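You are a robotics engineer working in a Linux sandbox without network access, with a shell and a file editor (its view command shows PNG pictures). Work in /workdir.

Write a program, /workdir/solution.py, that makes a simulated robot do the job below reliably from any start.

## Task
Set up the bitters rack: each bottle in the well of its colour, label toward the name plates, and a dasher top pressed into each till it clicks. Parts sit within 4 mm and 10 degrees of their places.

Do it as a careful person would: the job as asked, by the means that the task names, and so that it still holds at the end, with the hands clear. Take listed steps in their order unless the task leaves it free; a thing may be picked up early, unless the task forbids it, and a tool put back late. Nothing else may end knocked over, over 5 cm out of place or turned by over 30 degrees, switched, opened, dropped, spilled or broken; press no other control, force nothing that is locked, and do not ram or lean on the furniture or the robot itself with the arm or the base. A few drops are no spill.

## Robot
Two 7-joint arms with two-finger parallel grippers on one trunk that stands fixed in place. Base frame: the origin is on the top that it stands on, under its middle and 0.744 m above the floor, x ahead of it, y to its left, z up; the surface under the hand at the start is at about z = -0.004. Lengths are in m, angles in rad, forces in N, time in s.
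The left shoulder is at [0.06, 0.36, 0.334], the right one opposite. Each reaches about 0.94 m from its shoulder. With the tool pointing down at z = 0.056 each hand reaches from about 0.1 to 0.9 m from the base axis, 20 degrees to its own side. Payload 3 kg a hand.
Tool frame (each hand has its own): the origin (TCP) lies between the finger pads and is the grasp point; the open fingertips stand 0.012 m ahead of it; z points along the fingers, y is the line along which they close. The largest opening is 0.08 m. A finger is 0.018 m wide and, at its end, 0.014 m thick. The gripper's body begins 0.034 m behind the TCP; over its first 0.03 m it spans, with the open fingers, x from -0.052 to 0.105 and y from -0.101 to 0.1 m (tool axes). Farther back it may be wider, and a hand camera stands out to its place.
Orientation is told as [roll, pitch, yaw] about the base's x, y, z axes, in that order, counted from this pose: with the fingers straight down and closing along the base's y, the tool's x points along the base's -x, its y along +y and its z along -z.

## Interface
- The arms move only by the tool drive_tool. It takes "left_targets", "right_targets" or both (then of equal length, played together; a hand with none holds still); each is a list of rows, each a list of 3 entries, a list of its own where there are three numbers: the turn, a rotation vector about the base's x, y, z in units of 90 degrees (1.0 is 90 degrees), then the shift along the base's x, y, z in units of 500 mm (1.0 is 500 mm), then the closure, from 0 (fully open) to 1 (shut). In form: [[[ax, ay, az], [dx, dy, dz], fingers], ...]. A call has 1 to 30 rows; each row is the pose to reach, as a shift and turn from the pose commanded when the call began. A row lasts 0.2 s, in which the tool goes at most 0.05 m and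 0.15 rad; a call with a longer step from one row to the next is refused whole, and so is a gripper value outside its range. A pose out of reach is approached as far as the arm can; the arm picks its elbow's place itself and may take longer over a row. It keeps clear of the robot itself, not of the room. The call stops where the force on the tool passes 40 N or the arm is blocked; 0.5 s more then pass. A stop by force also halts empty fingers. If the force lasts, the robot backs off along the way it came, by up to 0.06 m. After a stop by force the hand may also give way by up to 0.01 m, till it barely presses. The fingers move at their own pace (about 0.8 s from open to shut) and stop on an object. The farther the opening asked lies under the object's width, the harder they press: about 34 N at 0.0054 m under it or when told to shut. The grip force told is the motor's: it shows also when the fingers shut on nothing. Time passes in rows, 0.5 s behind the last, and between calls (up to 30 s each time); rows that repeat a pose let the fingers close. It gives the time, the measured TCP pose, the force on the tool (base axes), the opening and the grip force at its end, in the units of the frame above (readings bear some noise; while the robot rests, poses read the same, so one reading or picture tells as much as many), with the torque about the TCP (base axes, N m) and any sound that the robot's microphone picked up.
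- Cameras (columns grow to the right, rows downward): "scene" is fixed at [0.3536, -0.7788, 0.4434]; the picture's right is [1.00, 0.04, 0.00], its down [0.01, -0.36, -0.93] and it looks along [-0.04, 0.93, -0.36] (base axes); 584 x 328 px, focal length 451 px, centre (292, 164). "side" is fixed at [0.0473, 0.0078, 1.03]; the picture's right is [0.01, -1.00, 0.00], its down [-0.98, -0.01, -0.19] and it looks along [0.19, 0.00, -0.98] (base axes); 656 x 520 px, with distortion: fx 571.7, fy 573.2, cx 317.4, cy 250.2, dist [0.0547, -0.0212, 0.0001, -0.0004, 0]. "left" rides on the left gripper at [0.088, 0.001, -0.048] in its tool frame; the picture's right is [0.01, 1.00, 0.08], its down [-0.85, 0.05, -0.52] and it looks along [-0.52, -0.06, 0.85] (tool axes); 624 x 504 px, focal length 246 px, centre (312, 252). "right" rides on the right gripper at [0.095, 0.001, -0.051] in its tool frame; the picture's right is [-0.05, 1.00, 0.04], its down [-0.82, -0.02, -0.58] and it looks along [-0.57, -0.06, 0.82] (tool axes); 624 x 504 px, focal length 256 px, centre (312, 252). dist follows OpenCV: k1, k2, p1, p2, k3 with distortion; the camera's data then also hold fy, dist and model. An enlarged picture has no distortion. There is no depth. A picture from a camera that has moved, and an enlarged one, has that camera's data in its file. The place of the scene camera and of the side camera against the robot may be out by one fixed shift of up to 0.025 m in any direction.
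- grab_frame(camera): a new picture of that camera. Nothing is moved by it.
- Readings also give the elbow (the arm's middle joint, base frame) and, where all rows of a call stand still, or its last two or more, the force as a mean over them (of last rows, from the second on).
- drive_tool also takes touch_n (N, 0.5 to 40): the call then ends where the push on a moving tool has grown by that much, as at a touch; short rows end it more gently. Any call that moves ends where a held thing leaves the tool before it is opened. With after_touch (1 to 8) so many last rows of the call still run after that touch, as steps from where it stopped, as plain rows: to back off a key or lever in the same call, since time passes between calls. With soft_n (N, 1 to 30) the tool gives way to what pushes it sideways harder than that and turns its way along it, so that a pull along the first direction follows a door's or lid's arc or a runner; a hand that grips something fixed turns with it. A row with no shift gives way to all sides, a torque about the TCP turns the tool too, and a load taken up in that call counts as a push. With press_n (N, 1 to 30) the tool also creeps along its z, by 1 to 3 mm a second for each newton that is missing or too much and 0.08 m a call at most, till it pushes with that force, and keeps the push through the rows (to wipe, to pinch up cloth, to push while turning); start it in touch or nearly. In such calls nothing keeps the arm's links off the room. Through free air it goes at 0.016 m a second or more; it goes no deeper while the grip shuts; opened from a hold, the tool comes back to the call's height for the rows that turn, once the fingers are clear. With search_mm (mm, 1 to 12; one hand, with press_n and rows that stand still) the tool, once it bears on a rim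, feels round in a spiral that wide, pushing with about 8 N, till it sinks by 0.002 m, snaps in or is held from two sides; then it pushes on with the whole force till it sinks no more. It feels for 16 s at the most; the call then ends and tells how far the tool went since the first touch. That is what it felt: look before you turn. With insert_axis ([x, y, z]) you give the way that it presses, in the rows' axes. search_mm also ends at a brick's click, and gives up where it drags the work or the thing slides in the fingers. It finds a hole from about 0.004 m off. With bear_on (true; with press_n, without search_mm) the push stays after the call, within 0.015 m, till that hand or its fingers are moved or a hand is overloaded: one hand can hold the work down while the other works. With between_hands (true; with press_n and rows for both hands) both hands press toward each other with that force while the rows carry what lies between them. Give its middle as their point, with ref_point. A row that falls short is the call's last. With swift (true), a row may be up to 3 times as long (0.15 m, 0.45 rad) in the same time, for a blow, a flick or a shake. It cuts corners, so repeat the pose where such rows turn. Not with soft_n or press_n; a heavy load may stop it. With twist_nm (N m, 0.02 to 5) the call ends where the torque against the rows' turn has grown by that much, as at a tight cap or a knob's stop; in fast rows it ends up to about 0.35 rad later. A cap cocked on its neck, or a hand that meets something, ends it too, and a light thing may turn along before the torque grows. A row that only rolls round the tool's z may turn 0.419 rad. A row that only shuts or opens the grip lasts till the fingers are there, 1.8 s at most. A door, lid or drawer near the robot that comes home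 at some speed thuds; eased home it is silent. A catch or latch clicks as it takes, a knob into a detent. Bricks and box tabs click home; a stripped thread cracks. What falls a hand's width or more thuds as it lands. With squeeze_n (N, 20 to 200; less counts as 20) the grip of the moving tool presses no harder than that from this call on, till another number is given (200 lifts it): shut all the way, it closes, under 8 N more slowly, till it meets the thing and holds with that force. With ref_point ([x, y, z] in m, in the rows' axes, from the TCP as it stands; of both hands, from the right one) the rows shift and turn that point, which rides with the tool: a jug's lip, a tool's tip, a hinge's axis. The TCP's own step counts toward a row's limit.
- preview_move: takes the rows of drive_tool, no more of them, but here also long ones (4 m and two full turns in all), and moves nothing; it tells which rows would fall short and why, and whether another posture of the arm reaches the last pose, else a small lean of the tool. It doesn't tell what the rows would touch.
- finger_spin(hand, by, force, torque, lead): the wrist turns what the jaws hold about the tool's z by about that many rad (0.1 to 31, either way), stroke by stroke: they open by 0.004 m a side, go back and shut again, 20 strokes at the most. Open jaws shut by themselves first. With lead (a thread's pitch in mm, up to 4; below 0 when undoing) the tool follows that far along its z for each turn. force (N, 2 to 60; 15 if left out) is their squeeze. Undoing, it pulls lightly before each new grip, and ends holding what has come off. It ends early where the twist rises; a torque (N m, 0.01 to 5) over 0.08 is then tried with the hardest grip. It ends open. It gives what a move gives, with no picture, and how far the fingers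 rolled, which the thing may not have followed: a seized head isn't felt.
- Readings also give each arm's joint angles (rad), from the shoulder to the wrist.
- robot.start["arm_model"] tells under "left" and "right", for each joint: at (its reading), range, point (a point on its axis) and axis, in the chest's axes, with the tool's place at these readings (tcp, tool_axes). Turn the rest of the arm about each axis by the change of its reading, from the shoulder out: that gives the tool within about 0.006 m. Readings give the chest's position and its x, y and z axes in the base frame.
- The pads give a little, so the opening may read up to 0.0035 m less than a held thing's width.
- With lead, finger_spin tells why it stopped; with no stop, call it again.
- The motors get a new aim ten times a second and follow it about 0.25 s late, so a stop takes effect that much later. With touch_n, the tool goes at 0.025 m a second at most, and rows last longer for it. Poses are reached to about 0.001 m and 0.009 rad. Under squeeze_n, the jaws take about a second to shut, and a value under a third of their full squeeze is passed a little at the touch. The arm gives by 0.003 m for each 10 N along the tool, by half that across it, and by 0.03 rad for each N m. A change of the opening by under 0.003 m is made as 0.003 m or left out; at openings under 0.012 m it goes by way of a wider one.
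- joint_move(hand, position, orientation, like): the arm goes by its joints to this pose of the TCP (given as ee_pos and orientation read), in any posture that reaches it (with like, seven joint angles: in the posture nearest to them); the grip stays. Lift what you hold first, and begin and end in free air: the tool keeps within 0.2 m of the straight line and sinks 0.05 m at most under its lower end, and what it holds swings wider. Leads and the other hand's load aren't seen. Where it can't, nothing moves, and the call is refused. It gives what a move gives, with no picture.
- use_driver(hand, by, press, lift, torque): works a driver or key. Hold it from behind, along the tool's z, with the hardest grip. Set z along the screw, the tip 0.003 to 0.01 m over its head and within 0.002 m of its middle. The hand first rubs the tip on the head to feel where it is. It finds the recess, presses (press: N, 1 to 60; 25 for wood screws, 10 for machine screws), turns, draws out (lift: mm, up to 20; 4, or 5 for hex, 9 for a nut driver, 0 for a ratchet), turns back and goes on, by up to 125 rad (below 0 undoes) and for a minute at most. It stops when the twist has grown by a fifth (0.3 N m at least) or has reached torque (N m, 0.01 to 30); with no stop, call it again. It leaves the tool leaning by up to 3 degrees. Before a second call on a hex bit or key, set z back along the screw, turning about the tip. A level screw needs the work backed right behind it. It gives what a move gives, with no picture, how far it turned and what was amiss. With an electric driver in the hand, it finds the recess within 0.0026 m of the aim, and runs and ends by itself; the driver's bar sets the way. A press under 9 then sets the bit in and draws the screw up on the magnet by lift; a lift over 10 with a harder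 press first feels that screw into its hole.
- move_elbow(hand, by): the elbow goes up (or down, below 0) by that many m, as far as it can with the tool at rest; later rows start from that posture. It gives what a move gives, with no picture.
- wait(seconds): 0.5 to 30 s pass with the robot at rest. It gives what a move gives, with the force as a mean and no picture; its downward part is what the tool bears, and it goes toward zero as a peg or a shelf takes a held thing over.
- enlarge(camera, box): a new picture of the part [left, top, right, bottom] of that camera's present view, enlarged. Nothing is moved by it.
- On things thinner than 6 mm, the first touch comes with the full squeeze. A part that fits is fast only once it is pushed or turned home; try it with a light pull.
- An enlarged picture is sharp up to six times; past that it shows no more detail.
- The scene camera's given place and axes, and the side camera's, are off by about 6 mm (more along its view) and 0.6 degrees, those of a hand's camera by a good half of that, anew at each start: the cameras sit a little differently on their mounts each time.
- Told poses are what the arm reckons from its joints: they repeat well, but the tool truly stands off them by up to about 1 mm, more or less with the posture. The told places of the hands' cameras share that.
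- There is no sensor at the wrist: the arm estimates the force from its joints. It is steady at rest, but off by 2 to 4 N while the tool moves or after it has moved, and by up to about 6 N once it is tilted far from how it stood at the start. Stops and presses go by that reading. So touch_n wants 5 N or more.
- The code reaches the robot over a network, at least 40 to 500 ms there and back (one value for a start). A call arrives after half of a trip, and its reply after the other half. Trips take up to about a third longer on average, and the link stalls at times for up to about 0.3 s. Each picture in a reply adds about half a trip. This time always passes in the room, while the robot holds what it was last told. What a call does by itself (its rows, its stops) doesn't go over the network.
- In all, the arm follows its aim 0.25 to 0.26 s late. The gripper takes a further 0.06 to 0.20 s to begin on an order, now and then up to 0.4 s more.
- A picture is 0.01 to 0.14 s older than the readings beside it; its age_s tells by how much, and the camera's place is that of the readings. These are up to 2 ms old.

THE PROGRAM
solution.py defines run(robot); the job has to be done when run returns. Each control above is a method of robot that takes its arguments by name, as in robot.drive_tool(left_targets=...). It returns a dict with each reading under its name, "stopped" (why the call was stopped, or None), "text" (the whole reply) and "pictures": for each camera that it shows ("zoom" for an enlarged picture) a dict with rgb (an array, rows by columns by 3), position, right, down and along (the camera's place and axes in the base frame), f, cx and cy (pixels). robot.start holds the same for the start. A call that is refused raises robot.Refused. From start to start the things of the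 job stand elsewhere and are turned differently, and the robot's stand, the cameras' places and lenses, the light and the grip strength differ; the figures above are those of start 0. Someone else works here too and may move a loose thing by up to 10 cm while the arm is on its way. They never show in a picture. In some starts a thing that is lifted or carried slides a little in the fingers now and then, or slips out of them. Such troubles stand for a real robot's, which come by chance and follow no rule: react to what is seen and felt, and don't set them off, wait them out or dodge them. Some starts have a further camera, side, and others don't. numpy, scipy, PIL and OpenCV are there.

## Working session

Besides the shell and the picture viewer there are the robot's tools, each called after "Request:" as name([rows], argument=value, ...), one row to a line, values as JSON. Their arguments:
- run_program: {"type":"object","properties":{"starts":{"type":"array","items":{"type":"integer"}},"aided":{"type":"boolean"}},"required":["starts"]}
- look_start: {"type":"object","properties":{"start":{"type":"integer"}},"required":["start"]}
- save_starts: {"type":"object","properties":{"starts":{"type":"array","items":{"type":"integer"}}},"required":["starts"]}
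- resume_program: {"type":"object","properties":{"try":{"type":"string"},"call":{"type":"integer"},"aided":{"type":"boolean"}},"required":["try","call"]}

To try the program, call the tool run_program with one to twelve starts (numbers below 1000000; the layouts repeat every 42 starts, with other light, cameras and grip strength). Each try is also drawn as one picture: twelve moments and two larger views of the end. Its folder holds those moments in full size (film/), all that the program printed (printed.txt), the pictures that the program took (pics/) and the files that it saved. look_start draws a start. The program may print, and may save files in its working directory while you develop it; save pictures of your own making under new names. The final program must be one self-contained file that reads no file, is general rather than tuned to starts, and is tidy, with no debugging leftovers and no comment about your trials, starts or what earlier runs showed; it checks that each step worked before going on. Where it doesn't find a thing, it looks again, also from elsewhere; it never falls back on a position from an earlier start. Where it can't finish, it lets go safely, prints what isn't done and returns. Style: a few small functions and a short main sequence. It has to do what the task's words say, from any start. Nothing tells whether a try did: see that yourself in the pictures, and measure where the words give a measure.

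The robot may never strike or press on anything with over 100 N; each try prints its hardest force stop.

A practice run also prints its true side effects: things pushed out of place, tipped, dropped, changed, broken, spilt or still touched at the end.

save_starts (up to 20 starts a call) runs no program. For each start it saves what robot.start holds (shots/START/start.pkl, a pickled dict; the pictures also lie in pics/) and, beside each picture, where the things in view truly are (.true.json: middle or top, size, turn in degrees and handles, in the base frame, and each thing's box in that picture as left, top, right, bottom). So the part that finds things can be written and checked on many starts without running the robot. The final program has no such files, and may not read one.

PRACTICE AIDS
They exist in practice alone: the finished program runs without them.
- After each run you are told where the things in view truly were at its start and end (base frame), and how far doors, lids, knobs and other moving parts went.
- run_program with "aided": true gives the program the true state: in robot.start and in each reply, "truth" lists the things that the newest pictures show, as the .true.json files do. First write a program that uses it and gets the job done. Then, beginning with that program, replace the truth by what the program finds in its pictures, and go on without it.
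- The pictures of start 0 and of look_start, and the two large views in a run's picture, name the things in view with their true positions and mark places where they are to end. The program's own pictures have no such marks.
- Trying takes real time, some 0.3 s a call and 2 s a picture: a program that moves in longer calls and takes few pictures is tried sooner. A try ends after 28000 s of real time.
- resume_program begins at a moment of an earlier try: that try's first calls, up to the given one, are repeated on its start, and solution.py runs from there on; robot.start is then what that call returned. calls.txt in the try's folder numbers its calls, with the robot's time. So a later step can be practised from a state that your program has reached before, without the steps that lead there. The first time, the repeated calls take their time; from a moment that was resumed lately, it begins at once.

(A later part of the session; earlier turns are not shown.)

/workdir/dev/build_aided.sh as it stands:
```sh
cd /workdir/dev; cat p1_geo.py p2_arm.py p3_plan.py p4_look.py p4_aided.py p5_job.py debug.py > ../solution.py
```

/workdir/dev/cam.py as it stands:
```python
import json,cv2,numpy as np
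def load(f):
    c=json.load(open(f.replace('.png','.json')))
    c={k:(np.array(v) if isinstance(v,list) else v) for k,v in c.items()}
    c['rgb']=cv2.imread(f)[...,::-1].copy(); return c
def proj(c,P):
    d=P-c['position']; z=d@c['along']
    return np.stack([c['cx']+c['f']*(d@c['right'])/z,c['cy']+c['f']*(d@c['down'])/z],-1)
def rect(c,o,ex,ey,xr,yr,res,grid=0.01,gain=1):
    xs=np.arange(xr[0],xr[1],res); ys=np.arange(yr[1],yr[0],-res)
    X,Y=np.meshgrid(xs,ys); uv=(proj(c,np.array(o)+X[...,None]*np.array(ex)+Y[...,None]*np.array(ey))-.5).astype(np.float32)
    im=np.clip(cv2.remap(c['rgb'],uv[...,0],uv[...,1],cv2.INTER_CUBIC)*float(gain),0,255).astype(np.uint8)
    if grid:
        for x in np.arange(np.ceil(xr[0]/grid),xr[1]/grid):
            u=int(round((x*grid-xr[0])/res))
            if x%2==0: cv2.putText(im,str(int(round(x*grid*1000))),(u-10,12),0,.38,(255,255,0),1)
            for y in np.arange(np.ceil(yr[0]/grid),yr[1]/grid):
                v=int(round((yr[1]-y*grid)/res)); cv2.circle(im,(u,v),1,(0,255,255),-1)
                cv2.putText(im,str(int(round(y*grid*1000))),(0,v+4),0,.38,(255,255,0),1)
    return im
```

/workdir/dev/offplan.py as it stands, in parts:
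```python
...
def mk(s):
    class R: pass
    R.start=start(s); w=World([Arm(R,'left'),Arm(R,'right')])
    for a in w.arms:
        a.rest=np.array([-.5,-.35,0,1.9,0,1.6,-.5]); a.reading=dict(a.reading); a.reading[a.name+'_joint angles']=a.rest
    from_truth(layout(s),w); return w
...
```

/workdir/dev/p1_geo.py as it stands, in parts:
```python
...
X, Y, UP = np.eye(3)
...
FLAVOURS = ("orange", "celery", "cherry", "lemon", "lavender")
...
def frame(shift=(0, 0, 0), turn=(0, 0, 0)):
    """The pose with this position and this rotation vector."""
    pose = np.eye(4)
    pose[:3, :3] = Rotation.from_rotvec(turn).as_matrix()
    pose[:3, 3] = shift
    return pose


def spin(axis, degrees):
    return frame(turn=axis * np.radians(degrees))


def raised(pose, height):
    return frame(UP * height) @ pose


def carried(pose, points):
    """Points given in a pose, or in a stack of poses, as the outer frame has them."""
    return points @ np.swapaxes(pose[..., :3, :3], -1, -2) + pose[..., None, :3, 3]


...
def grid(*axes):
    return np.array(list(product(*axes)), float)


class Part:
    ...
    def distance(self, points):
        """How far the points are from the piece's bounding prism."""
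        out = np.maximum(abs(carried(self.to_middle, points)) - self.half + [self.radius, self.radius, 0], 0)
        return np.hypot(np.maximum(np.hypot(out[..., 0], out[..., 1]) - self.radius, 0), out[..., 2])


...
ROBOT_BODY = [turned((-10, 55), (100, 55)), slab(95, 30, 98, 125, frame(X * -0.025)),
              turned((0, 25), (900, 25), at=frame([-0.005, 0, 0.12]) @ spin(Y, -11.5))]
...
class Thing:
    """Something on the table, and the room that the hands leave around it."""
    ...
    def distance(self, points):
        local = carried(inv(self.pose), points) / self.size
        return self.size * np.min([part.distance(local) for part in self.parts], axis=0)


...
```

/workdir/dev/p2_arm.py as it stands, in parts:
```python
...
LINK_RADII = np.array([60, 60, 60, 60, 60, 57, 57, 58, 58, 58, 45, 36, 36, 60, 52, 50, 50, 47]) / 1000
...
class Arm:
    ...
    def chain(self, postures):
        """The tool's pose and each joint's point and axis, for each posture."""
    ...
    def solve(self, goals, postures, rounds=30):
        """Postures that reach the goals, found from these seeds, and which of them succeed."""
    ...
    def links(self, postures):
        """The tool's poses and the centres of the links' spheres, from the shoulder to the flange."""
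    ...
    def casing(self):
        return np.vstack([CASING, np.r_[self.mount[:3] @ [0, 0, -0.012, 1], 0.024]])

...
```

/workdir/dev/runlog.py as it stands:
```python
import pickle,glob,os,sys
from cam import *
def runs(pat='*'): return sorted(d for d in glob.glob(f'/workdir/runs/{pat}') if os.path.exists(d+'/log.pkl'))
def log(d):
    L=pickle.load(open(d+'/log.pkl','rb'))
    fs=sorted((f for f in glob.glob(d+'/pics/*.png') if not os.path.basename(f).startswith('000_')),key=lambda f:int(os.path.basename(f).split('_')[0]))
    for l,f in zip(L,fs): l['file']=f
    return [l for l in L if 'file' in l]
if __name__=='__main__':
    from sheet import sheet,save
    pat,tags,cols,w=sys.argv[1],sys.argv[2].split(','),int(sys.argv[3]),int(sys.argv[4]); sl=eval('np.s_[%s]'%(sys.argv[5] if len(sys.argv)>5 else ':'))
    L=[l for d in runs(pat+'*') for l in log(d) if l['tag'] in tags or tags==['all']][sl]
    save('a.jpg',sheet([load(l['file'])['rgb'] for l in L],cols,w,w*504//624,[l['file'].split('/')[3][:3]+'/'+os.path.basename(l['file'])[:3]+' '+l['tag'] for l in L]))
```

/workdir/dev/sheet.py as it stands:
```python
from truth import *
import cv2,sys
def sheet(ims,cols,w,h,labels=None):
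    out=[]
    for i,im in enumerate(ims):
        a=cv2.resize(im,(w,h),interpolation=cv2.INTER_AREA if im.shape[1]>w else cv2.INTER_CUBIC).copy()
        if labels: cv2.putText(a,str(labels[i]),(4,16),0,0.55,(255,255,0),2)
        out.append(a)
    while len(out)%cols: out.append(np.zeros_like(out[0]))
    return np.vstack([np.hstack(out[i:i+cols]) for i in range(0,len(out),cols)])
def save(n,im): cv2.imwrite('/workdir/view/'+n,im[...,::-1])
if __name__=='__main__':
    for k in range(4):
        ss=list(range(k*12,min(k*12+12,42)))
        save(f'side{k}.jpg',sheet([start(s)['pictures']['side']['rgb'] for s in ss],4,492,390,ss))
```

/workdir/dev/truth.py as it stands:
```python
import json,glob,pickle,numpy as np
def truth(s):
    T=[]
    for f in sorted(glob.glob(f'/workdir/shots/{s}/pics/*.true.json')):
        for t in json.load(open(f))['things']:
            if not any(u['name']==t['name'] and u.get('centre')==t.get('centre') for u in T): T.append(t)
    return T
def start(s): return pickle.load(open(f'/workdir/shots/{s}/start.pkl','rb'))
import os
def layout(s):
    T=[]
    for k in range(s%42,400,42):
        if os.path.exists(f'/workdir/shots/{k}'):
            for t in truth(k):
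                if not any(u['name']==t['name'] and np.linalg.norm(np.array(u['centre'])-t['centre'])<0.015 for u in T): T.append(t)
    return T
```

Request:
run_program(starts=[0,1,2,3], aided=true)

```text
start 0: the program ran to its end; ended at 548 s after 284 calls; force stops 0; side effects: cherry bitters is still touched; picture: runs/012_start0/film.png
truly, at the start (base frame, m): bitters rack middle [0.403, -0.018, 0.015], turned -103.0 degrees; orange bitters bottle middle [0.324, 0.339, 0.048], turned -173.0 degrees; celery bitters bottle middle [0.239, -0.256, 0.048], turned -32.0 degrees; cherry bitters bottle middle [0.1, 0.078, 0.048], turned -80.0 degrees; lemon bitters bottle middle [0.377, 0.228, 0.048], turned -62.0 degrees; lavender bitters bottle middle [0.012, -0.129, 0.048], turned 47.0 degrees; dasher top middle [0.262, 0.102, 0.007], turned 40.0 degrees; dasher top middle [0.187, 0.195, 0.007], turned 89.0 degrees; dasher top middle [0.159, 0.118, 0.007], turned -92.0 degrees; dasher top middle [0.087, -0.072, 0.007], turned -158.0 degrees; dasher top middle [0.285, -0.062, 0.007], turned 73.0 degrees; leaflet middle [0.59, -0.052, 0.134], turned -99.0 degrees
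truly, at the end (base frame, m): bitters rack middle [0.403, -0.018, 0.015], turned -103.0 degrees; orange bitters bottle middle [0.447, 0.115, 0.061], turned -103.0 degrees; celery bitters bottle middle [0.431, 0.047, 0.061], turned -102.0 degrees; cherry bitters bottle middle [0.1, 0.078, 0.093], turned -80.0 degrees; lemon bitters bottle middle [0.377, 0.228, 0.048], turned -62.0 degrees; lavender bitters bottle middle [0.012, -0.129, 0.048], turned 47.0 degrees; dasher top middle [0.262, 0.102, 0.007], turned 40.0 degrees; dasher top middle [0.187, 0.195, 0.007], turned 89.0 degrees; dasher top middle [0.159, 0.118, 0.007], turned -92.0 degrees; dasher top middle [0.087, -0.072, 0.007], turned -158.0 degrees; dasher top middle [0.285, -0.062, 0.007], turned 73.0 degrees; dasher block middle [0.204, -0.042, 0.004], turned -93.0 degrees
SETBACK 25 no camera gets near the rack
[65] fetch orange l c3.1 w19.4 tilt 30
   hold [ 0.2  0.1 -0.4] tilt 0 dyaw 0
[72] lower 0.9
[91] fetch celery l c4.1 w19.8 tilt 15
   hold [-0.3 -0.1  0. ] tilt 0 dyaw 0
[98] lower 0.5
  ! 116 226.9 drive_tool left  {'left hand out of reach, approached as far as the arm can': "row 7 (row 7: the arm can't take that pose from this posture; short by 0.004 m and 0.0 rad)"}
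SETBACK 117 the fingers did not get round the cherry bitters bottle
  ! 142 279.6 drive_tool left  {'left hand out of reach, approached as far as the arm can': "row 7 (row 7: the arm can't take that pose from this posture; short by 0.004 m and 0.0 rad)"}
SETBACK 143 the fingers did not get round the cherry bitters bottle
  ! 166 324.5 drive_tool left  {'left hand out of reach, approached as far as the arm can': "row 7 (row 7: the arm can't take that pose from this posture; short by 0.004 m and 0.0 rad)"}
SETBACK 167 the fingers did not get round the cherry bitters bottle
[192] fetch cherry l c3.5 w19.4 tilt 15
  REFUSED joint_move it found no way there; nothing moved {'hand': 'left', 'position': [0.448, -0.032, 0.311], 'orientation': [0.724, 0.131, -1.733], 'like': [-0.161, -0.199, 0.994, 2.4, -0.857, 0.488, -0.217]} [0.113, -0.126, 0.932, 2.805, -2.222, -0.382, 1.415]
SETBACK 193 it found no way there; nothing moved
  ! 222 431.1 drive_tool left  {'left hand out of reach, approached as far as the arm can': "row 7 (row 7: the arm can't take that pose from this posture; short by 0.005 m and 0.0 rad)"}
SETBACK 223 the fingers did not get round the cherry bitters bottle
[250] fetch cherry l c3.4 w19.8 tilt 15
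  REFUSED joint_move it found no way there; nothing moved {'hand': 'left', 'position': [0.455, -0.053, 0.326], 'orientation': [0.74, 0.252, -1.919], 'like': [-0.041, -0.125, 0.891, 2.336, -0.995, 0.514, -0.342]} [0.433, -0.019, 0.639, 2.728, -2.45, -0.393, 1.393]
SETBACK 251 it found no way there; nothing moved
[283] fetch cherry l c3.5 w19.4 tilt 15
  REFUSED joint_move it found no way there; nothing moved {'hand': 'left', 'position': [0.417, -0.062, 0.308], 'orientation': [0.709, 0.039, -1.826], 'like': [0.369, -0.122, 0.52, 2.408, -0.981, 0.451, -0.116]} [0.192, -0.113, 0.866, 2.798, -2.26, -0.37, -1.681]
SETBACK 284 it found no way there; nothing moved
clicked 0
real 409 cpu 66

start 1: the program ran to its end; ended at 871 s after 442 calls; force stops 0; side effects: dasher is still touched; picture: runs/012_start1/film.png
truly, at the start (base frame, m): bitters rack middle [0.387, 0.145, 0.013], turned -92.0 degrees; orange bitters bottle middle [0.247, 0.42, 0.047], turned 148.0 degrees; celery bitters bottle middle [0.147, -0.085, 0.047], turned 59.0 degrees; cherry bitters bottle middle [0.35, 0.431, 0.047], turned -162.0 degrees; lemon bitters bottle middle [0.483, -0.071, 0.047], turned 7.0 degrees; lavender bitters bottle middle [0.163, 0.163, 0.047], turned -105.0 degrees; dasher top middle [0.257, 0.258, 0.005], turned 100.0 degrees; dasher top middle [0.167, 0.106, 0.005], turned 113.0 degrees; dasher top middle [0.269, -0.094, 0.005], turned 37.0 degrees; dasher top middle [0.495, 0.22, 0.005], turned 94.0 degrees; dasher top middle [0.415, -0.185, 0.005], turned -45.0 degrees; leaflet middle [0.659, 0.179, 0.123], turned -79.0 degrees
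truly, at the end (base frame, m): bitters rack middle [0.387, 0.145, 0.013], turned -92.0 degrees; orange bitters bottle middle [0.405, 0.287, 0.061], turned -92.0 degrees; celery bitters bottle middle [0.403, 0.216, 0.061], turned -93.0 degrees; cherry bitters bottle middle [0.4, 0.144, 0.061], turned -91.0 degrees; lemon bitters bottle middle [0.398, 0.074, 0.061], turned -92.0 degrees; lavender bitters bottle middle [0.396, 0.001, 0.061], turned -91.0 degrees; dasher top middle [0.257, 0.258, 0.005], turned 100.0 degrees; dasher top middle [0.167, 0.106, 0.005], turned 113.0 degrees; dasher top middle [0.269, -0.094, 0.005], turned 37.0 degrees; dasher top middle [0.462, -0.349, 0.036], turned 102.0 degrees; dasher top middle [0.415, -0.185, 0.005], turned -45.0 degrees
SETBACK 24 no camera gets near the rack
[62] fetch dasher r c14.0 w21.2 tilt 10
[68] lower 0.6
  ! 86 186.0 drive_tool left  {'left hand out of reach, approached as far as the arm can': "row 6 (row 6: the arm would meet the robot's body; short by 0.004 m and 0.0 rad)"}
SETBACK 87 the fingers did not get round the orange bitters bottle
  NEW PLACE dasher top [ 0.46  -0.337  0.005]
[112] fetch orange l c4.9 w19.6 tilt 45
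   hold [-0.4  0.7  0.9] tilt 0 dyaw 0
[120] lower 21.3
SETBACK 121 the orange bitters bottle caught on the rim of its well
[150] fetch orange l c5.0 w19.6 tilt 45
   hold [-0.8  1.1  0.3] tilt 0 dyaw -1
[158] lower 0.3
[178] fetch celery l c2.6 w20.2 tilt 0
   hold [ 1.2  0.7 -0. ] tilt 0 dyaw -1
[186] lower 0.3
[205] fetch cherry l c2.7 w20.0 tilt 15
   hold [-1.1  0.8  0. ] tilt 0 dyaw 1
[213] lower 0.9
[234] fetch lemon  l c1.2 w20.5 tilt 0
   hold [-0.6 -0.5  0.8] tilt 0 dyaw 1
[242] lower 0.0
[264] fetch lavend l c3.7 w20.2 tilt 30
   hold [-0.8 -0.1  0.4] tilt 0 dyaw 0
[272] lower 22.1
SETBACK 273 the lavender bitters bottle caught on the rim of its well
[303] fetch lavend l c3.6 w20.2 tilt 30
   hold [-0.6 -1.   1.2] tilt 0 dyaw 0
[311] lower 21.0
SETBACK 312 the lavender bitters bottle caught on the rim of its well
[342] fetch lavend l c3.7 w20.0 tilt 30
   hold [-0.8  0.2  1. ] tilt 0 dyaw 0
[350] lower 21.9
SETBACK 351 the lavender bitters bottle caught on the rim of its well
[381] fetch lavend l c3.7 w20.2 tilt 30
   hold [-0.3 -1.   1.2] tilt 0 dyaw 0
[389] lower 21.5
SETBACK 390 the lavender bitters bottle caught on the rim of its well
[420] fetch lavend l c3.7 w20.2 tilt 30
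   hold [-0.  -0.9  0.9] tilt 0 dyaw 0
[428] lower 0.4
[442] fetch dasher r c5.5 w10.5 tilt 45
SETBACK 442 the dasher top cannot be put down from this grip
clicked 0
real 743 cpu 123

start 2: the program ran to its end; ended at 600 s after 345 calls; force stops 0; side effects: lavender bitters is still touched; picture: runs/012_start2/film.png
truly, at the start (base frame, m): bitters rack middle [0.478, 0.056, 0.009], turned 103.0 degrees; orange bitters bottle middle [0.055, 0.228, 0.041], turned 11.0 degrees; celery bitters bottle middle [0.302, 0.161, 0.041], turned -135.0 degrees; cherry bitters bottle middle [0.283, -0.319, 0.041], turned 115.0 degrees; lemon bitters bottle middle [0.188, 0.288, 0.041], turned -65.0 degrees; lavender bitters bottle middle [0.402, -0.205, 0.041], turned 86.0 degrees; dasher top middle [0.434, -0.126, 0.001], turned -47.0 degrees; dasher top middle [0.209, -0.161, 0.001], turned 177.0 degrees; dasher top middle [0.396, -0.375, 0.001], turned 11.0 degrees; dasher top middle [0.332, 0.036, 0.001], turned 11.0 degrees; dasher top middle [0.471, -0.204, 0.001], turned 171.0 degrees; leaflet middle [0.681, 0.002, 0.124], turned -77.0 degrees
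truly, at the end (base frame, m): bitters rack middle [0.478, 0.056, 0.009], turned 103.0 degrees; orange bitters bottle middle [0.497, -0.078, 0.054], turned 103.0 degrees; celery bitters bottle middle [0.482, -0.013, 0.054], turned 103.0 degrees; cherry bitters bottle middle [0.466, 0.054, 0.054], turned 104.0 degrees; lemon bitters bottle middle [0.451, 0.119, 0.054], turned 104.0 degrees; lavender bitters bottle middle [0.436, 0.185, 0.104], turned 103.0 degrees; dasher top middle [0.434, -0.126, 0.001], turned -47.0 degrees; dasher top middle [0.209, -0.161, 0.001], turned 177.0 degrees; dasher top middle [0.396, -0.375, 0.001], turned 11.0 degrees; dasher top middle [0.332, 0.036, 0.001], turned 11.0 degrees; dasher top middle [0.471, -0.204, 0.001], turned 171.0 degrees; leaflet middle [0.681, 0.002, 0.124], turned -77.0 degrees; dasher block middle [0.282, -0.055, -0.002], turned -78.0 degrees
SETBACK 23 no camera gets near the rack
  REFUSED joint_move it found no way there; nothing moved {'hand': 'left', 'position': [0.055, 0.228, 0.134], 'orientation': [0.0, -0.873, 2.286], 'like': [2.309, -1.16, -1.641, 2.982, -0.745, 1.512, -2.071]} [2.199, -1.286, -0.796, 2.705, 0.052, 1.993, -1.908]
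SETBACK 58 it found no way there; nothing moved
  REFUSED joint_move it found no way there; nothing moved {'hand': 'left', 'position': [0.055, 0.228, 0.134], 'orientation': [-0.0, 0.785, -1.117], 'like': [2.434, -1.396, -1.652, 2.959, -0.912, 1.735, 1.124]} [1.035, -0.867, -0.859, 2.307, -0.347, 2.03, 0.428]
SETBACK 76 it found no way there; nothing moved
  REFUSED joint_move it found no way there; nothing moved {'hand': 'left', 'position': [0.055, 0.228, 0.134], 'orientation': [-0.0, 0.785, -1.379], 'like': [-0.535, 1.201, 1.57, 2.948, -0.846, 1.666, 0.928]} [-0.464, 0.428, 0.752, 2.442, -0.298, 1.871, 0.243]
SETBACK 94 it found no way there; nothing moved
  REFUSED joint_move it found no way there; nothing moved {'hand': 'left', 'position': [0.055, 0.228, 0.134], 'orientation': [0.0, -0.873, 2.286], 'like': [-0.831, 1.115, 1.519, 2.987, -0.717, 1.482, -2.099]} [-0.855, 1.375, 2.299, 2.705, 0.019, 1.988, -1.801]
SETBACK 111 it found no way there; nothing moved
[135] fetch orange l c9.7 w18.5 tilt 50
   hold [ 0.8 -0.9  0.1] tilt 0 dyaw -1
[143] lower 21.9
SETBACK 144 the orange bitters bottle caught on the rim of its well
  NEW PLACE orange bitters bottle [ 0.056  0.227 -0.009]
[181] fetch orange l c9.4 w18.7 tilt 50
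   hold [ 1.6 -0.3  0.7] tilt 0 dyaw 0
[189] lower -1.4
[208] fetch celery r c1.9 w19.0 tilt 0
   hold [ 1.   0.6 -0. ] tilt 0 dyaw 0
[216] lower 0.3
[237] fetch cherry l c3.9 w19.0 tilt 15
   hold [-1.7  0.7  0.8] tilt 0 dyaw 0
[244] lower 0.1
[262] fetch lemon  l c5.4 w19.2 tilt 50
   hold [ 0.1  0.5 -1. ] tilt 0 dyaw 0
[272] lower 1.2
[294] fetch lavend l c1.8 w18.5 tilt 0
   hold [-0.1  0.1  0.3] tilt 0 dyaw 0
[303] lower 20.9
SETBACK 304 the lavender bitters bottle caught on the rim of its well
[335] fetch lavend l c1.8 w18.5 tilt 0
   hold [-0.  -0.7  0.6] tilt 0 dyaw 0
[344] lower 20.7
SETBACK 345 the lavender bitters bottle caught on the rim of its well
clicked 0
real 533 cpu 93

start 3: the program ran to its end; ended at 779 s after 490 calls; force stops 0; side effects: none; picture: runs/012_start3/film.png
truly, at the start (base frame, m): bitters rack middle [0.411, 0.093, 0.015], turned -105.0 degrees; orange bitters bottle middle [0.318, -0.179, 0.047], turned 53.0 degrees; celery bitters bottle middle [0.477, 0.307, 0.047], turned 9.0 degrees; cherry bitters bottle middle [0.138, -0.063, 0.047], turned 122.0 degrees; lemon bitters bottle middle [0.289, 0.27, 0.047], turned 88.0 degrees; lavender bitters bottle middle [0.193, 0.351, 0.047], turned -8.0 degrees; dasher top middle [0.179, 0.012, 0.007], turned -8.0 degrees; dasher top middle [0.398, -0.164, 0.007], turned -84.0 degrees; dasher top middle [0.155, -0.18, 0.007], turned -94.0 degrees; dasher top middle [0.499, -0.052, 0.006], turned -43.0 degrees; dasher top middle [0.244, 0.147, 0.007], turned 180.0 degrees; leaflet middle [0.657, -0.082, 0.133], turned -94.0 degrees; dasher block middle [0.271, 0.011, 0.004], turned -100.0 degrees
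truly, at the end (base frame, m): bitters rack middle [0.411, 0.093, 0.015], turned -105.0 degrees; orange bitters bottle middle [0.46, 0.222, 0.061], turned -108.0 degrees; celery bitters bottle middle [0.442, 0.156, 0.061], turned -102.0 degrees; cherry bitters bottle middle [0.423, 0.09, 0.061], turned -105.0 degrees; lemon bitters bottle middle [0.406, 0.023, 0.061], turned -101.0 degrees; lavender bitters bottle middle [0.387, -0.044, 0.061], turned -104.0 degrees; dasher top middle [0.46, 0.222, 0.121], turned 82.0 degrees; dasher top middle [0.438, -0.095, 0.007], turned 158.0 degrees; dasher top middle [0.428, -0.347, 0.007], turned -23.0 degrees; dasher top middle [0.499, -0.052, 0.006], turned -43.0 degrees; dasher top middle [0.423, 0.09, 0.121], turned -23.0 degrees; dasher block middle [0.271, 0.011, 0.004], turned -100.0 degrees; leaflet middle [0.657, -0.082, 0.133], turned -94.0 degrees
SETBACK 22 no camera gets near the rack
[64] fetch orange l c1.7 w19.8 tilt 0
   hold [ 0.1 -0.4  0.9] tilt 0 dyaw 0
[72] lower 21.1
SETBACK 73 the orange bitters bottle caught on the rim of its well
[104] fetch orange l c1.7 w19.5 tilt 0
   hold [ 0.4 -0.5  0.7] tilt 0 dyaw 6
[112] lower 23.3
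SETBACK 113 the orange bitters bottle caught on the rim of its well
[144] fetch orange l c1.7 w19.8 tilt 0
   hold [-0.6  0.1  0.5] tilt 0 dyaw -4
[152] lower 0.7
  ! 172 269.7 drive_tool left stopped in row 4 (left hand): the held thing left the tool; the commanded pose is now the measured one {}
SETBACK 172 the celery bitters bottle left the fingers
  NEW PLACE celery bitters bottle [ 0.477  0.307 -0.004]
[202] fetch celery l c1.7 w19.8 tilt 0
   hold [ 0.2 -0.1  0.4] tilt 0 dyaw 3
[210] lower 0.8
[230] fetch cherry l c2.2 w19.8 tilt 0
   hold [-0.5  0.1  0.2] tilt 0 dyaw 0
[237] lower 0.5
[260] fetch lemon  r c4.0 w19.5 tilt 15
   hold [-6.  -0.2 -1. ] tilt 6 dyaw -6
[269] lower 24.5
SETBACK 270 the lemon bitters bottle caught on the rim of its well
  NEW PLACE lemon bitters bottle [ 0.293  0.265 -0.004]
[312] fetch lemon  r c3.8 w19.5 tilt 15
   hold [-0.1  1.   0.7] tilt 0 dyaw -5
[320] lower 21.2
SETBACK 321 the lemon bitters bottle caught on the rim of its well
[352] fetch lemon  l c3.8 w19.8 tilt 30
   hold [-0.2 -0.   0.3] tilt 0 dyaw 0
[360] lower -0.1
[380] fetch lavend l c6.2 w19.8 tilt 50
   hold [0.2 0.2 0.2] tilt 0 dyaw 1
[389] lower 0.2
SETBACK 400 dasher top has moved
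  NEW PLACE dasher top [ 0.438 -0.095  0.007]
[427] fetch dasher l c7.7 w20.5 tilt 28
   hold [-0.1 -0.4  1. ] tilt 1 dyaw 0
[436] lower 1.4
[448] fetch dasher l c7.8 w20.5 tilt 45
   hold [-0.5 -0.9 -0.1] tilt 1 dyaw 0
[457] lower 1.2
[471] fetch dasher r c12.4 w20.1 tilt 38
[475] lower 0.6
SETBACK 490 the fingers missed the dasher top
clicked 0
real 712 cpu 130
```

```bash
cd /workdir/dev
cat > t1.py <<'E'
from offplan import *
from runlog import log,runs
np.set_printoptions(precision=2,suppress=True,linewidth=160)
for d in runs('012*'):
    s=int(d.split('start')[1]); w=mk(s)
    for l in log(d):
        if l['tag'] in('re_bottle','re_top') and l['reading'][l['arm']+'_width']>.0325 and (s,) and l['call']<260:
            A=w.arms[l['arm']=='right']; q=np.array([l['reading'][l['arm']+'_joint angles']]); pose,li=A.links(q)
            lo,ok=A.solve(raised(pose,-.045),q,6); pose,li=A.links(lo)
            m=np.concatenate([li,carried(pose,A.casing()[:,:3])],1)[0]; r=np.r_[LINK_RADII,A.casing()[:,3]]
            g=norm(m[9:,None]-m[:5],axis=2)-r[9:,None]-r[:5]
            p,pt,ax=A.chain(lo); J=np.concatenate([np.cross(ax,p[:,None,:3,3]-pt),.3*ax],2)[0]
            print(s,l['call'],l['arm'][0],q[0],lo[0],'self %.3f'%g.min(),'body %.3f'%(Thing('r',ROBOT_BODY,np.eye(4)).distance(m[4:])-r[4:]).min(),'sv %.3f'%np.linalg.svd(J)[1][-1])
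E
OMP_NUM_THREADS=1 python3 t1.py
```

```text
0 61 l [ 0.14 -0.17  0.01  2.8  -0.14  1.02 -0.14] [ 0.13 -0.01  0.01  2.8  -0.17  0.87 -0.11] self 0.095 body 0.130 sv 0.166
0 87 l [ 0.8   0.59  0.48  1.84 -0.01  0.8  -1.7 ] [ 0.82  0.68  0.45  1.83 -0.03  0.72 -1.7 ] self 0.157 body 0.105 sv 0.125
0 114 l [ 0.44 -0.14  0.67  2.81 -2.33 -0.31 -1.3 ] [ 0.24  0.09  0.91  2.77 -2.51 -0.1  -1.14] self 0.054 body 0.032 sv 0.015
0 140 l [ 0.39 -0.15  0.72  2.81 -2.31 -0.31 -1.32] [ 0.24  0.09  0.9   2.78 -2.48 -0.1  -1.17] self 0.054 body 0.032 sv 0.015
0 164 l [ 0.39 -0.15  0.73  2.81 -2.32 -0.31 -1.3 ] [ 0.27  0.08  0.87  2.78 -2.47 -0.1  -1.19] self 0.055 body 0.031 sv 0.015
0 188 l [ 0.03 -0.15  1.01  2.82 -2.15 -0.4   1.35] [ 0.06  0.13  0.93  2.84 -2.12 -0.13  1.2 ] self 0.057 body 0.033 sv 0.016
0 220 l [ 0.31 -0.17  0.79  2.82 -2.24 -0.33  1.75] [ 0.19  0.08  0.94  2.79 -2.43 -0.1   1.9 ] self 0.052 body 0.036 sv 0.016
0 246 l [ 0.41 -0.02  0.66  2.73 -2.44 -0.39  1.38] [ 0.39  0.17  0.66  2.73 -2.44 -0.21  1.31] self 0.083 body 0.033 sv 0.024
1 58 r [ 0.79  1.01  0.16  1.21 -0.01  1.04  0.81] [ 0.8   1.1   0.15  1.16 -0.01  1.    0.81] self 0.163 body 0.169 sv 0.076
1 84 l [-0.09 -0.07  0.23  2.85  2.66 -0.51 -0.76] [-0.04  0.1   0.28  2.89  2.38 -0.38 -0.36] self 0.066 body 0.030 sv 0.041
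1 108 l [ 0.2  -0.23 -0.2   2.92 -0.45  1.2  -0.21] [ 0.2  -0.05 -0.21  2.91 -0.47  1.03 -0.16] self 0.080 body 0.093 sv 0.154
1 146 l [ 0.44 -0.25 -0.45  2.92 -0.5   1.23 -0.16] [ 0.46 -0.05 -0.47  2.91 -0.48  1.03 -0.15] self 0.080 body 0.093 sv 0.130
1 174 l [ 1.3   0.08  0.07  2.56 -0.01  0.51 -1.51] [ 1.3   0.2   0.07  2.55 -0.03  0.39 -1.5 ] self 0.119 body 0.041 sv 0.088
1 201 l [-0.08 -0.24 -0.13  2.88 -0.19  0.75 -0.26] [-0.08 -0.07 -0.14  2.88 -0.21  0.58 -0.24] self 0.085 body 0.142 sv 0.118
1 230 l [ 0.62  0.43  0.18  2.02 -0.11  0.7   0.73] [ 0.63  0.52  0.16  2.01 -0.14  0.62  0.75] self 0.151 body 0.215 sv 0.138
2 131 l [ 0.67 -0.31  0.78  2.99  0.39  1.3  -3.23] [ 0.56 -0.04  0.83  2.98  0.26  1.06 -3.12] self 0.070 body 0.040 sv 0.074
2 177 l [ 1.2  -0.23  0.21  2.99  0.21  1.25 -3.1 ] [ 1.18 -0.02  0.21  2.97  0.2   1.06 -3.1 ] self 0.071 body 0.039 sv 0.140
2 204 r [ 0.48  0.47  0.66  2.11 -0.45  0.7  -1.96] [ 0.53  0.57  0.59  2.1  -0.54  0.63 -1.91] self 0.147 body 0.164 sv 0.131
2 233 l [ 0.74  1.    0.72  1.26 -0.41  1.24 -2.08] [ 0.75  1.06  0.69  1.25 -0.43  1.18 -2.09] self 0.164 body 0.127 sv 0.084
2 258 l [ 0.57 -0.18  0.13  2.94 -0.13  1.25 -3.23] [ 0.55  0.01  0.13  2.93 -0.17  1.08 -3.18] self 0.078 body 0.086 sv 0.148
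3 60 l [ 0.82  0.43  0.31  2.04 -0.2   0.7  -1.21] [ 0.84  0.52  0.28  2.04 -0.25  0.62 -1.18] self 0.150 body 0.195 sv 0.136
3 100 l [ 0.81  0.43  0.32  2.04 -0.2   0.7  -1.57] [ 0.83  0.52  0.29  2.03 -0.24  0.62 -1.54] self 0.150 body 0.199 sv 0.137
3 140 l [ 0.97  0.41  0.16  2.04 -0.1   0.69 -1.27] [ 0.98  0.51  0.14  2.04 -0.13  0.61 -1.26] self 0.149 body 0.180 sv 0.137
3 168 l [ 0.14  0.   -0.01  2.66  0.    0.48  0.54] [ 0.14  0.14 -0.01  2.66  0.01  0.35  0.53] self 0.111 body 0.218 sv 0.078
3 198 l [ 0.01  0.    0.12  2.66 -0.    0.48  0.57] [ 0.    0.14  0.11  2.66 -0.05  0.35  0.6 ] self 0.111 body 0.219 sv 0.077
3 226 l [ 1.4   0.03 -0.01  2.63  0.01  0.48 -3.03] [ 1.4   0.16 -0.01  2.63  0.02  0.35 -3.04] self 0.113 body 0.036 sv 0.080
3 256 r [ 0.14  1.21  1.29  1.79 -1.19  0.98 -3.41] [ 0.17  1.26  1.22  1.77 -1.24  0.92 -3.4 ] self 0.159 body 0.106 sv 0.129
```

```bash
cd /workdir; sed -n 66,73p runs/012_start3/calls.txt; cat > solution.py <<'E'
import numpy as np
def run(robot):
    S=[robot.start]; print('arm_model' in robot.start, list(robot.start['pictures']))
    def pos(): return np.array(S[0]['left_ee_pos'])
    def mv(p,step=.012,**k):
        d=p-pos(); n=int(np.linalg.norm(d)/step)+1
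        S[0]=robot.drive_tool(left_targets=[[[0,0,0],(d*i/n/.5).tolist(),1] for i in range(1,n+1)],**k); return S[0]
    S[0]=robot.drive_tool(left_targets=[[[0,0,0],[0,0,0],1]])
    p0=pos(); seat=p0-[0,0,.035]
    def rep(tag,t0):
        r=S[0]; print(tag,((pos()-seat)*1000).round(1),r['left_contact_force'],round(r['time']-t0,1),(r['stopped'] or '')[-70:],{k:v for k,v in r.items() if not k.startswith(('left_','right_','stop','text','time','truth','pictures','chest'))})
    for off in ([0,0],[2,0],[-2,0],[0,2],[0,-2]):
        o=np.r_[off,0]/1000
        mv(p0+o); t=S[0]['time']; print(off,S[0]['left_contact_force']); mv(seat+o-[0,0,.003],.003,touch_n=7); rep('  touch',t)
        t=S[0]['time']; S[0]=robot.drive_tool(left_targets=[[[0,0,0],[0,0,0],1]]*3,press_n=9,search_mm=4,insert_axis=[0,0,-1]); rep('  search',t)
        mv(np.r_[pos()[:2],p0[2]])
E
```

```text
66 106.3 s joint_move
67 107.6 s joint_move
68 107.7 s grab_frame
69 107.8 s enlarge
70 107.9 s enlarge
71 108.7 s drive_tool
72 110.7 s drive_tool
73 111.9 s drive_tool
```

Request:
resume_program(try="012_start3", call=71)

```text
start 3: the program ran to its end; ended at 179 s after 21 calls; force stops 0; side effects: orange bitters is still touched; picture: runs/013_start3/film.png
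truly, at the start (base frame, m): bitters rack middle [0.411, 0.093, 0.015], turned -105.0 degrees; orange bitters bottle middle [0.318, -0.179, 0.047], turned 53.0 degrees; celery bitters bottle middle [0.477, 0.307, 0.047], turned 9.0 degrees; cherry bitters bottle middle [0.138, -0.063, 0.047], turned 122.0 degrees; lemon bitters bottle middle [0.289, 0.27, 0.047], turned 88.0 degrees; lavender bitters bottle middle [0.193, 0.351, 0.047], turned -8.0 degrees; dasher top middle [0.179, 0.012, 0.007], turned -8.0 degrees; dasher top middle [0.398, -0.164, 0.007], turned -84.0 degrees; dasher top middle [0.155, -0.18, 0.007], turned -94.0 degrees; dasher top middle [0.499, -0.052, 0.006], turned -43.0 degrees; dasher top middle [0.244, 0.147, 0.007], turned 180.0 degrees; leaflet middle [0.657, -0.082, 0.133], turned -94.0 degrees; dasher block middle [0.271, 0.011, 0.004], turned -100.0 degrees
truly, at the end (base frame, m): bitters rack middle [0.411, 0.093, 0.015], turned -105.0 degrees; orange bitters bottle middle [0.46, 0.223, 0.095], turned -105.0 degrees; celery bitters bottle middle [0.477, 0.307, 0.047], turned 9.0 degrees; cherry bitters bottle middle [0.138, -0.063, 0.047], turned 122.0 degrees; lemon bitters bottle middle [0.289, 0.27, 0.047], turned 88.0 degrees; lavender bitters bottle middle [0.193, 0.351, 0.047], turned -8.0 degrees; dasher top middle [0.179, 0.012, 0.007], turned -8.0 degrees; dasher top middle [0.398, -0.164, 0.007], turned -84.0 degrees; dasher top middle [0.155, -0.18, 0.007], turned -94.0 degrees; dasher top middle [0.499, -0.052, 0.006], turned -43.0 degrees; dasher top middle [0.244, 0.147, 0.007], turned 180.0 degrees; dasher block middle [0.271, 0.011, 0.004], turned -100.0 degrees; leaflet middle [0.657, -0.082, 0.133],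 turned -94.0 degrees
True []
[0, 0] [0.5, 0.0, -1.2]
  touch [-0.2 -0.6 21.5] [3.1, 0.8, -0.9] 2.0 ommanded pose now lies on the row's line, as far along as the tool got {"left joints allow a turn about the tool's z of": [4.887, -0.698]}
  search [ 1.3 -2.  -0.3] [1.9, 1.5, -0.2] 3.7  or is held from two sides; the commanded pose is now the measured one {"left joints allow a turn about the tool's z of": [5.76, -0.698], 'the left tool went since the first touch': [0.0008, -0.001, -0.0213]}
[2, 0] [1.2, 0.0, -3.5]
  touch [ 2.3 -0.2  0.5] [1.2, 0.1, -3.3] 3.4 ommanded pose now lies on the row's line, as far along as the tool got {"left joints allow a turn about the tool's z of": [5.76, -0.698]}
  search [ 3.3 -1.9 -1.2] [1.2, 1.7, 3.7] 17.0  {"left joints allow a turn about the tool's z of": [5.76, -0.698], 'the left tool went since the first touch': [0.0008, -0.0014, -0.0013]}
[-2, 0] [2.8, 0.5, -3.7]
  touch [-1.8 -0.2 23. ] [1.6, 0.7, -0.9] 1.9 ommanded pose now lies on the row's line, as far along as the tool got {"left joints allow a turn about the tool's z of": [5.061, -0.698]}
  search [ 0.9 -1.5 -1.5] [2.4, 1.1, -0.9] 5.7  or is held from two sides; the commanded pose is now the measured one {"left joints allow a turn about the tool's z of": [5.76, -0.698], 'the left tool went since the first touch': [0.0023, -0.0011, -0.0247]}
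[0, 2] [0.9, -1.7, -3.7]
  touch [ 0.6  1.1 20.1] [1.7, 0.0, -1.8] 2.0 ommanded pose now lies on the row's line, as far along as the tool got {"left joints allow a turn about the tool's z of": [5.061, -0.698]}
  search [ 1.7  0.1 -1.5] [0.6, 0.8, -2.6] 3.2  or is held from two sides; the commanded pose is now the measured one {"left joints allow a turn about the tool's z of": [5.76, -0.698], 'the left tool went since the first touch': [0.0009, -0.0012, -0.021]}
[0, -2] [1.2, 0.7, -3.5]
  touch [ 0.4 -2.  -1.6] [0.7, 0.1, -2.6] 3.5 ommanded pose now lies on the row's line, as far along as the tool got {"left joints allow a turn about the tool's z of": [5.236, -0.698]}
  search [ 1.5 -3.4 -1.7] [0.1, -1.6, 4.5] 17.0  {"left joints allow a turn about the tool's z of": [5.236, -0.698], 'the left tool went since the first touch': [0.001, -0.0012, -0.0002]}
```

```bash
cd /workdir/dev
cat > col.py <<'E'
from offplan import *
from runlog import log,runs,load
from cam import proj
from sheet import save
def samples(c,T):
    im=cv2.GaussianBlur(c['rgb'],(0,0),.7).astype(float); H,W=im.shape[:2]; out={}
    def get(P):
        if ((P-c['position'])@c['along']).min()<.05: return
        uv=proj(c,P).astype(int); ok=(uv[:,0]>=0)&(uv[:,0]<W)&(uv[:,1]>=0)&(uv[:,1]<(335 if W==624 else H))
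        return im[uv[ok,1],uv[ok,0]] if ok.sum()>.6*min(len(P),20) else None
    out['table']=get(grid(np.arange(.2,.7,.02),np.arange(-.5,.5,.02),[0]))
    for t in T:
        n=t['name']; F=frame(t['centre'][:2]+[t['foot_top_z'][0]],UP*np.radians(t['yaw']))
        if 'bottle' in n: out[n.split()[0]]=get(carried(F,grid([-.01,0,.01],[-.01,0,.01],[.04,.055,.07])))
        if n=='dasher top': out['top']=get(carried(F,grid([-.004,0,.004],[-.004,0,.004],[.011])))
        if n=='dasher block': out['block']=get(t['centre']+carried(F-frame(F[:3,3])+np.eye(4),grid(np.arange(-.09,.09,.01),[-.006,.006],[.006])))
        if n=='leaflet': out['leaflet']=get(carried(F@frame(-Y*t['size'][1]/2)@spin(X,-32),grid(np.arange(-.2,.2,.02),[0],np.arange(.01,.3,.02))))
        if n=='bitters rack':
            s=t['size'][0]/.35; out['wood']=get(carried(F,grid(np.arange(-.16,.16,.01),[-.012,.04],[.038])*s))
            for k,f in enumerate(FLAVOURS): out['p'+f]=get(carried(F,grid(.07*(k-2)+np.arange(-.02,.021,.005),[-.037,-.032,-.027],[.038])*s))
    return {k:np.median(v,0) for k,v in out.items() if v is not None}
D=[]
for s in range(60):
    S=start(s)
    for h in ('left','right','side'):
        if h in S['pictures']:
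            import json
            c={k:np.array(v) for k,v in S['pictures'][h].items()}
            d=samples(c,json.load(open(f'/workdir/shots/{s}/pics/000_{h}.true.json'))['things'])
            if h=='side': d={k:v for k,v in d.items() if k[0]!='p' and k!='top'}
            D.append(d)
for r in runs('012*'):
    for l in [l for l in log(r) if l['tag']=='survey'][:6]: D.append(samples(load(l['file']),l['truth']))
C=dict(table=(0,120,255),orange=(255,140,0),celery=(0,200,0),cherry=(255,0,0),lemon=(220,220,0),lavender=(160,0,255),top=(0,0,0),block=(255,150,200),leaflet=(150,150,150),wood=(110,60,20))
im=np.full((600,1500,3),255,np.uint8)
for d in D:
    if 'table' not in d: continue
    for k,v in d.items():
        col=C[k[1:] if k[0]=='p' else k]; lv=np.log(v+8); lt=np.log(d['table']+8)
        for j,l in enumerate((lv,lv-lt)):
            p=(int(500*j+130+(l[0]-l[1])*190),int(430+(l[2]-l[1])*190))
            cv2.circle(im,p,3,col,1) if k[0]=='p' else cv2.circle(im,p,2,col,-1)
        l=lv-lt; p=(int(1050+(l[0]-l[2])*170),int(400-(np.log(v.max()+8)-np.log(d['table'].mean()+8))*280))
        cv2.circle(im,p,3,col,1) if k[0]=='p' else cv2.circle(im,p,2,col,-1)
for j in (0,1): im[430,500*j:500*j+480]=0; im[:,500*j+130]=0; im[240,500*j:500*j+480:4]=0; im[::4,500*j+320]=0
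im[400,1000:]=0; im[:,1050]=0; im[120,1000::4]=0; im[::4,1220]=0; im[::4,1390]=0
save('a.png',im)
E
OMP_NUM_THREADS=1 python3 col.py
```

```text
(no output)
```

View /workdir/view/a.png

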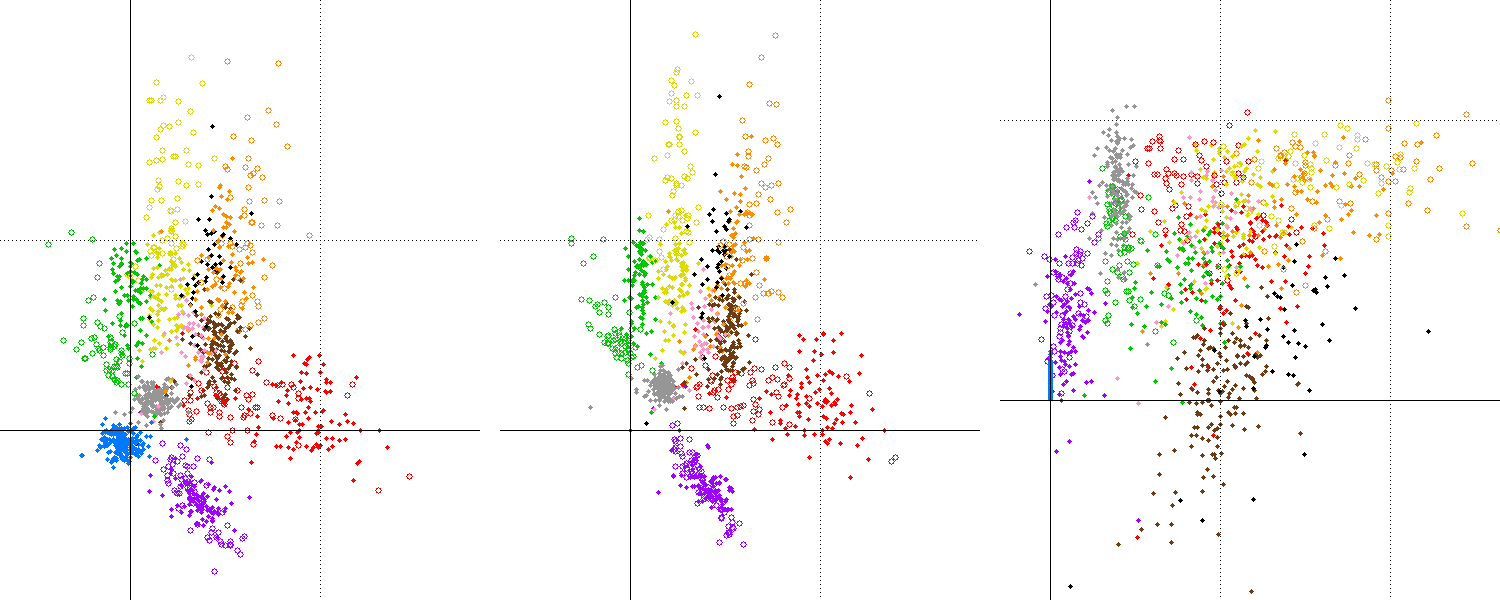

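```bash
cd /workdir/dev; cat > t1.py <<'E'
from runlog import *
np.set_printoptions(precision=2,suppress=True,linewidth=160)
for r in runs('012*'):
    L=log(r); o=[];sh=[]
    for a,b in zip(L,L[1:]):
        if a['tag']=='wide':
            A,B=load(a['file']),load(b['file']); k=B['f']/A['f']
            M=np.array([[k,0,B['cx']-.5-k*(A['cx']-.5)],[0,k,B['cy']-.5-k*(A['cy']-.5)]])
            W=cv2.warpAffine(A['rgb'],M,B['rgb'].shape[1::-1],flags=cv2.INTER_CUBIC)
            d=np.median((np.log(B['rgb']+8.)-np.log(W+8.)).reshape(-1,3),0); o.append([d[0]-d[1],d[2]-d[1],d[1]])
            g=lambda i:cv2.GaussianBlur(i[...,0].astype(np.float32),(0,0),k)
            try: sh.append(cv2.findTransformECC(g(W),g(B['rgb']),np.eye(2,3,dtype=np.float32),cv2.MOTION_TRANSLATION)[1][:,2]/k)
            except Exception: pass
    print(r,np.mean(o,0),np.abs(o).max(0),np.median(sh,0),np.std(sh,0),B['rgb'].shape,np.abs(A['along']-B['along']).max())
E
python3 t1.py; python3 runlog.py 012 re_top,held_top,seated 5 320 :
```

```text
/workdir/runs/012_start0 [-0.06 -0.09  0.07] [0.08 0.15 0.18] [-0.05  0.02] [0.06 0.12] (504, 624, 3) 0.0012000000000000066
/workdir/runs/012_start1 [-0.07 -0.07  0.07] [0.09 0.09 0.2 ] [-0.05  0.04] [0.09 0.09] (504, 624, 3) 0.0001999999999999988
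/workdir/runs/012_start2 [ 0.07  0.04 -0.06] [0.11 0.07 0.27] [-0.03 -0.02] [0.16 0.39] (504, 624, 3) 0.00010000000000000286
/workdir/runs/012_start3 [ 0.07  0.01 -0.04] [0.1  0.05 0.15] [-0.07 -0.  ] [0.13 0.42] (504, 624, 3) 0.00020000000000000573
```

View /workdir/view/a.jpg

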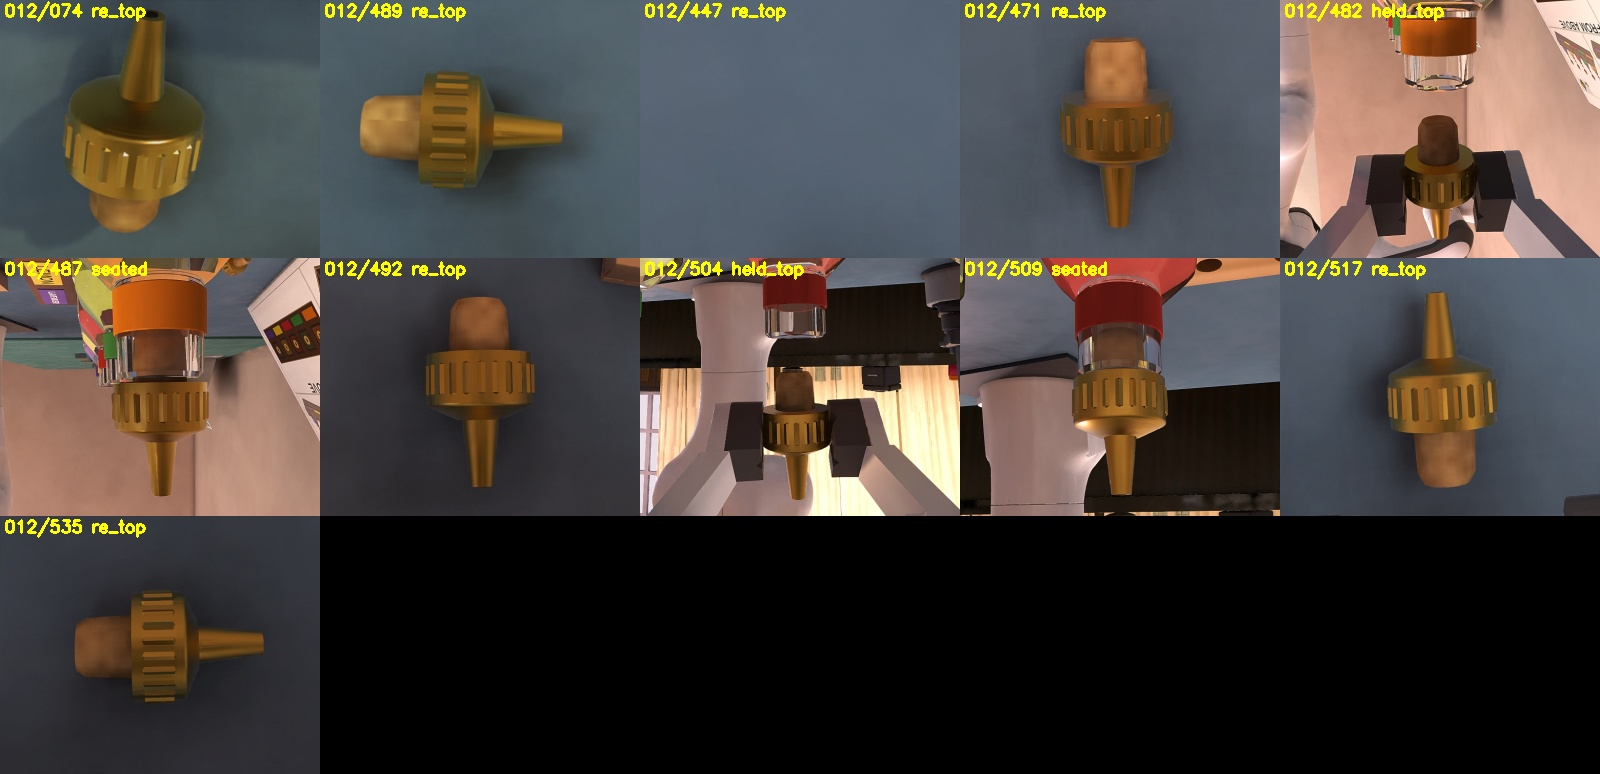

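```bash
cd /workdir/dev; python3 - <<'E'
from runlog import *
from sheet import sheet,save
P=[]
for r,idx in (('012_start1',[0,3,4,7,8]),('012_start2',[1,2,5,6,9]),('012_start3',[0,3,5,7,-1])):
    L=[l for l in log(runs(r)[0]) if l['tag']=='bottle']; P+=[L[i] for i in idx]
L=[l for r in runs('012*') for l in log(r) if l['tag']=='held_bottle']; P+=[L[i] for i in (2,7,12,16,-4)]
save('a.jpg',sheet([load(l['file'])['rgb'] for l in P],5,340,275,[l['tag'] for l in P]))
E
```

```text
(no output)
```

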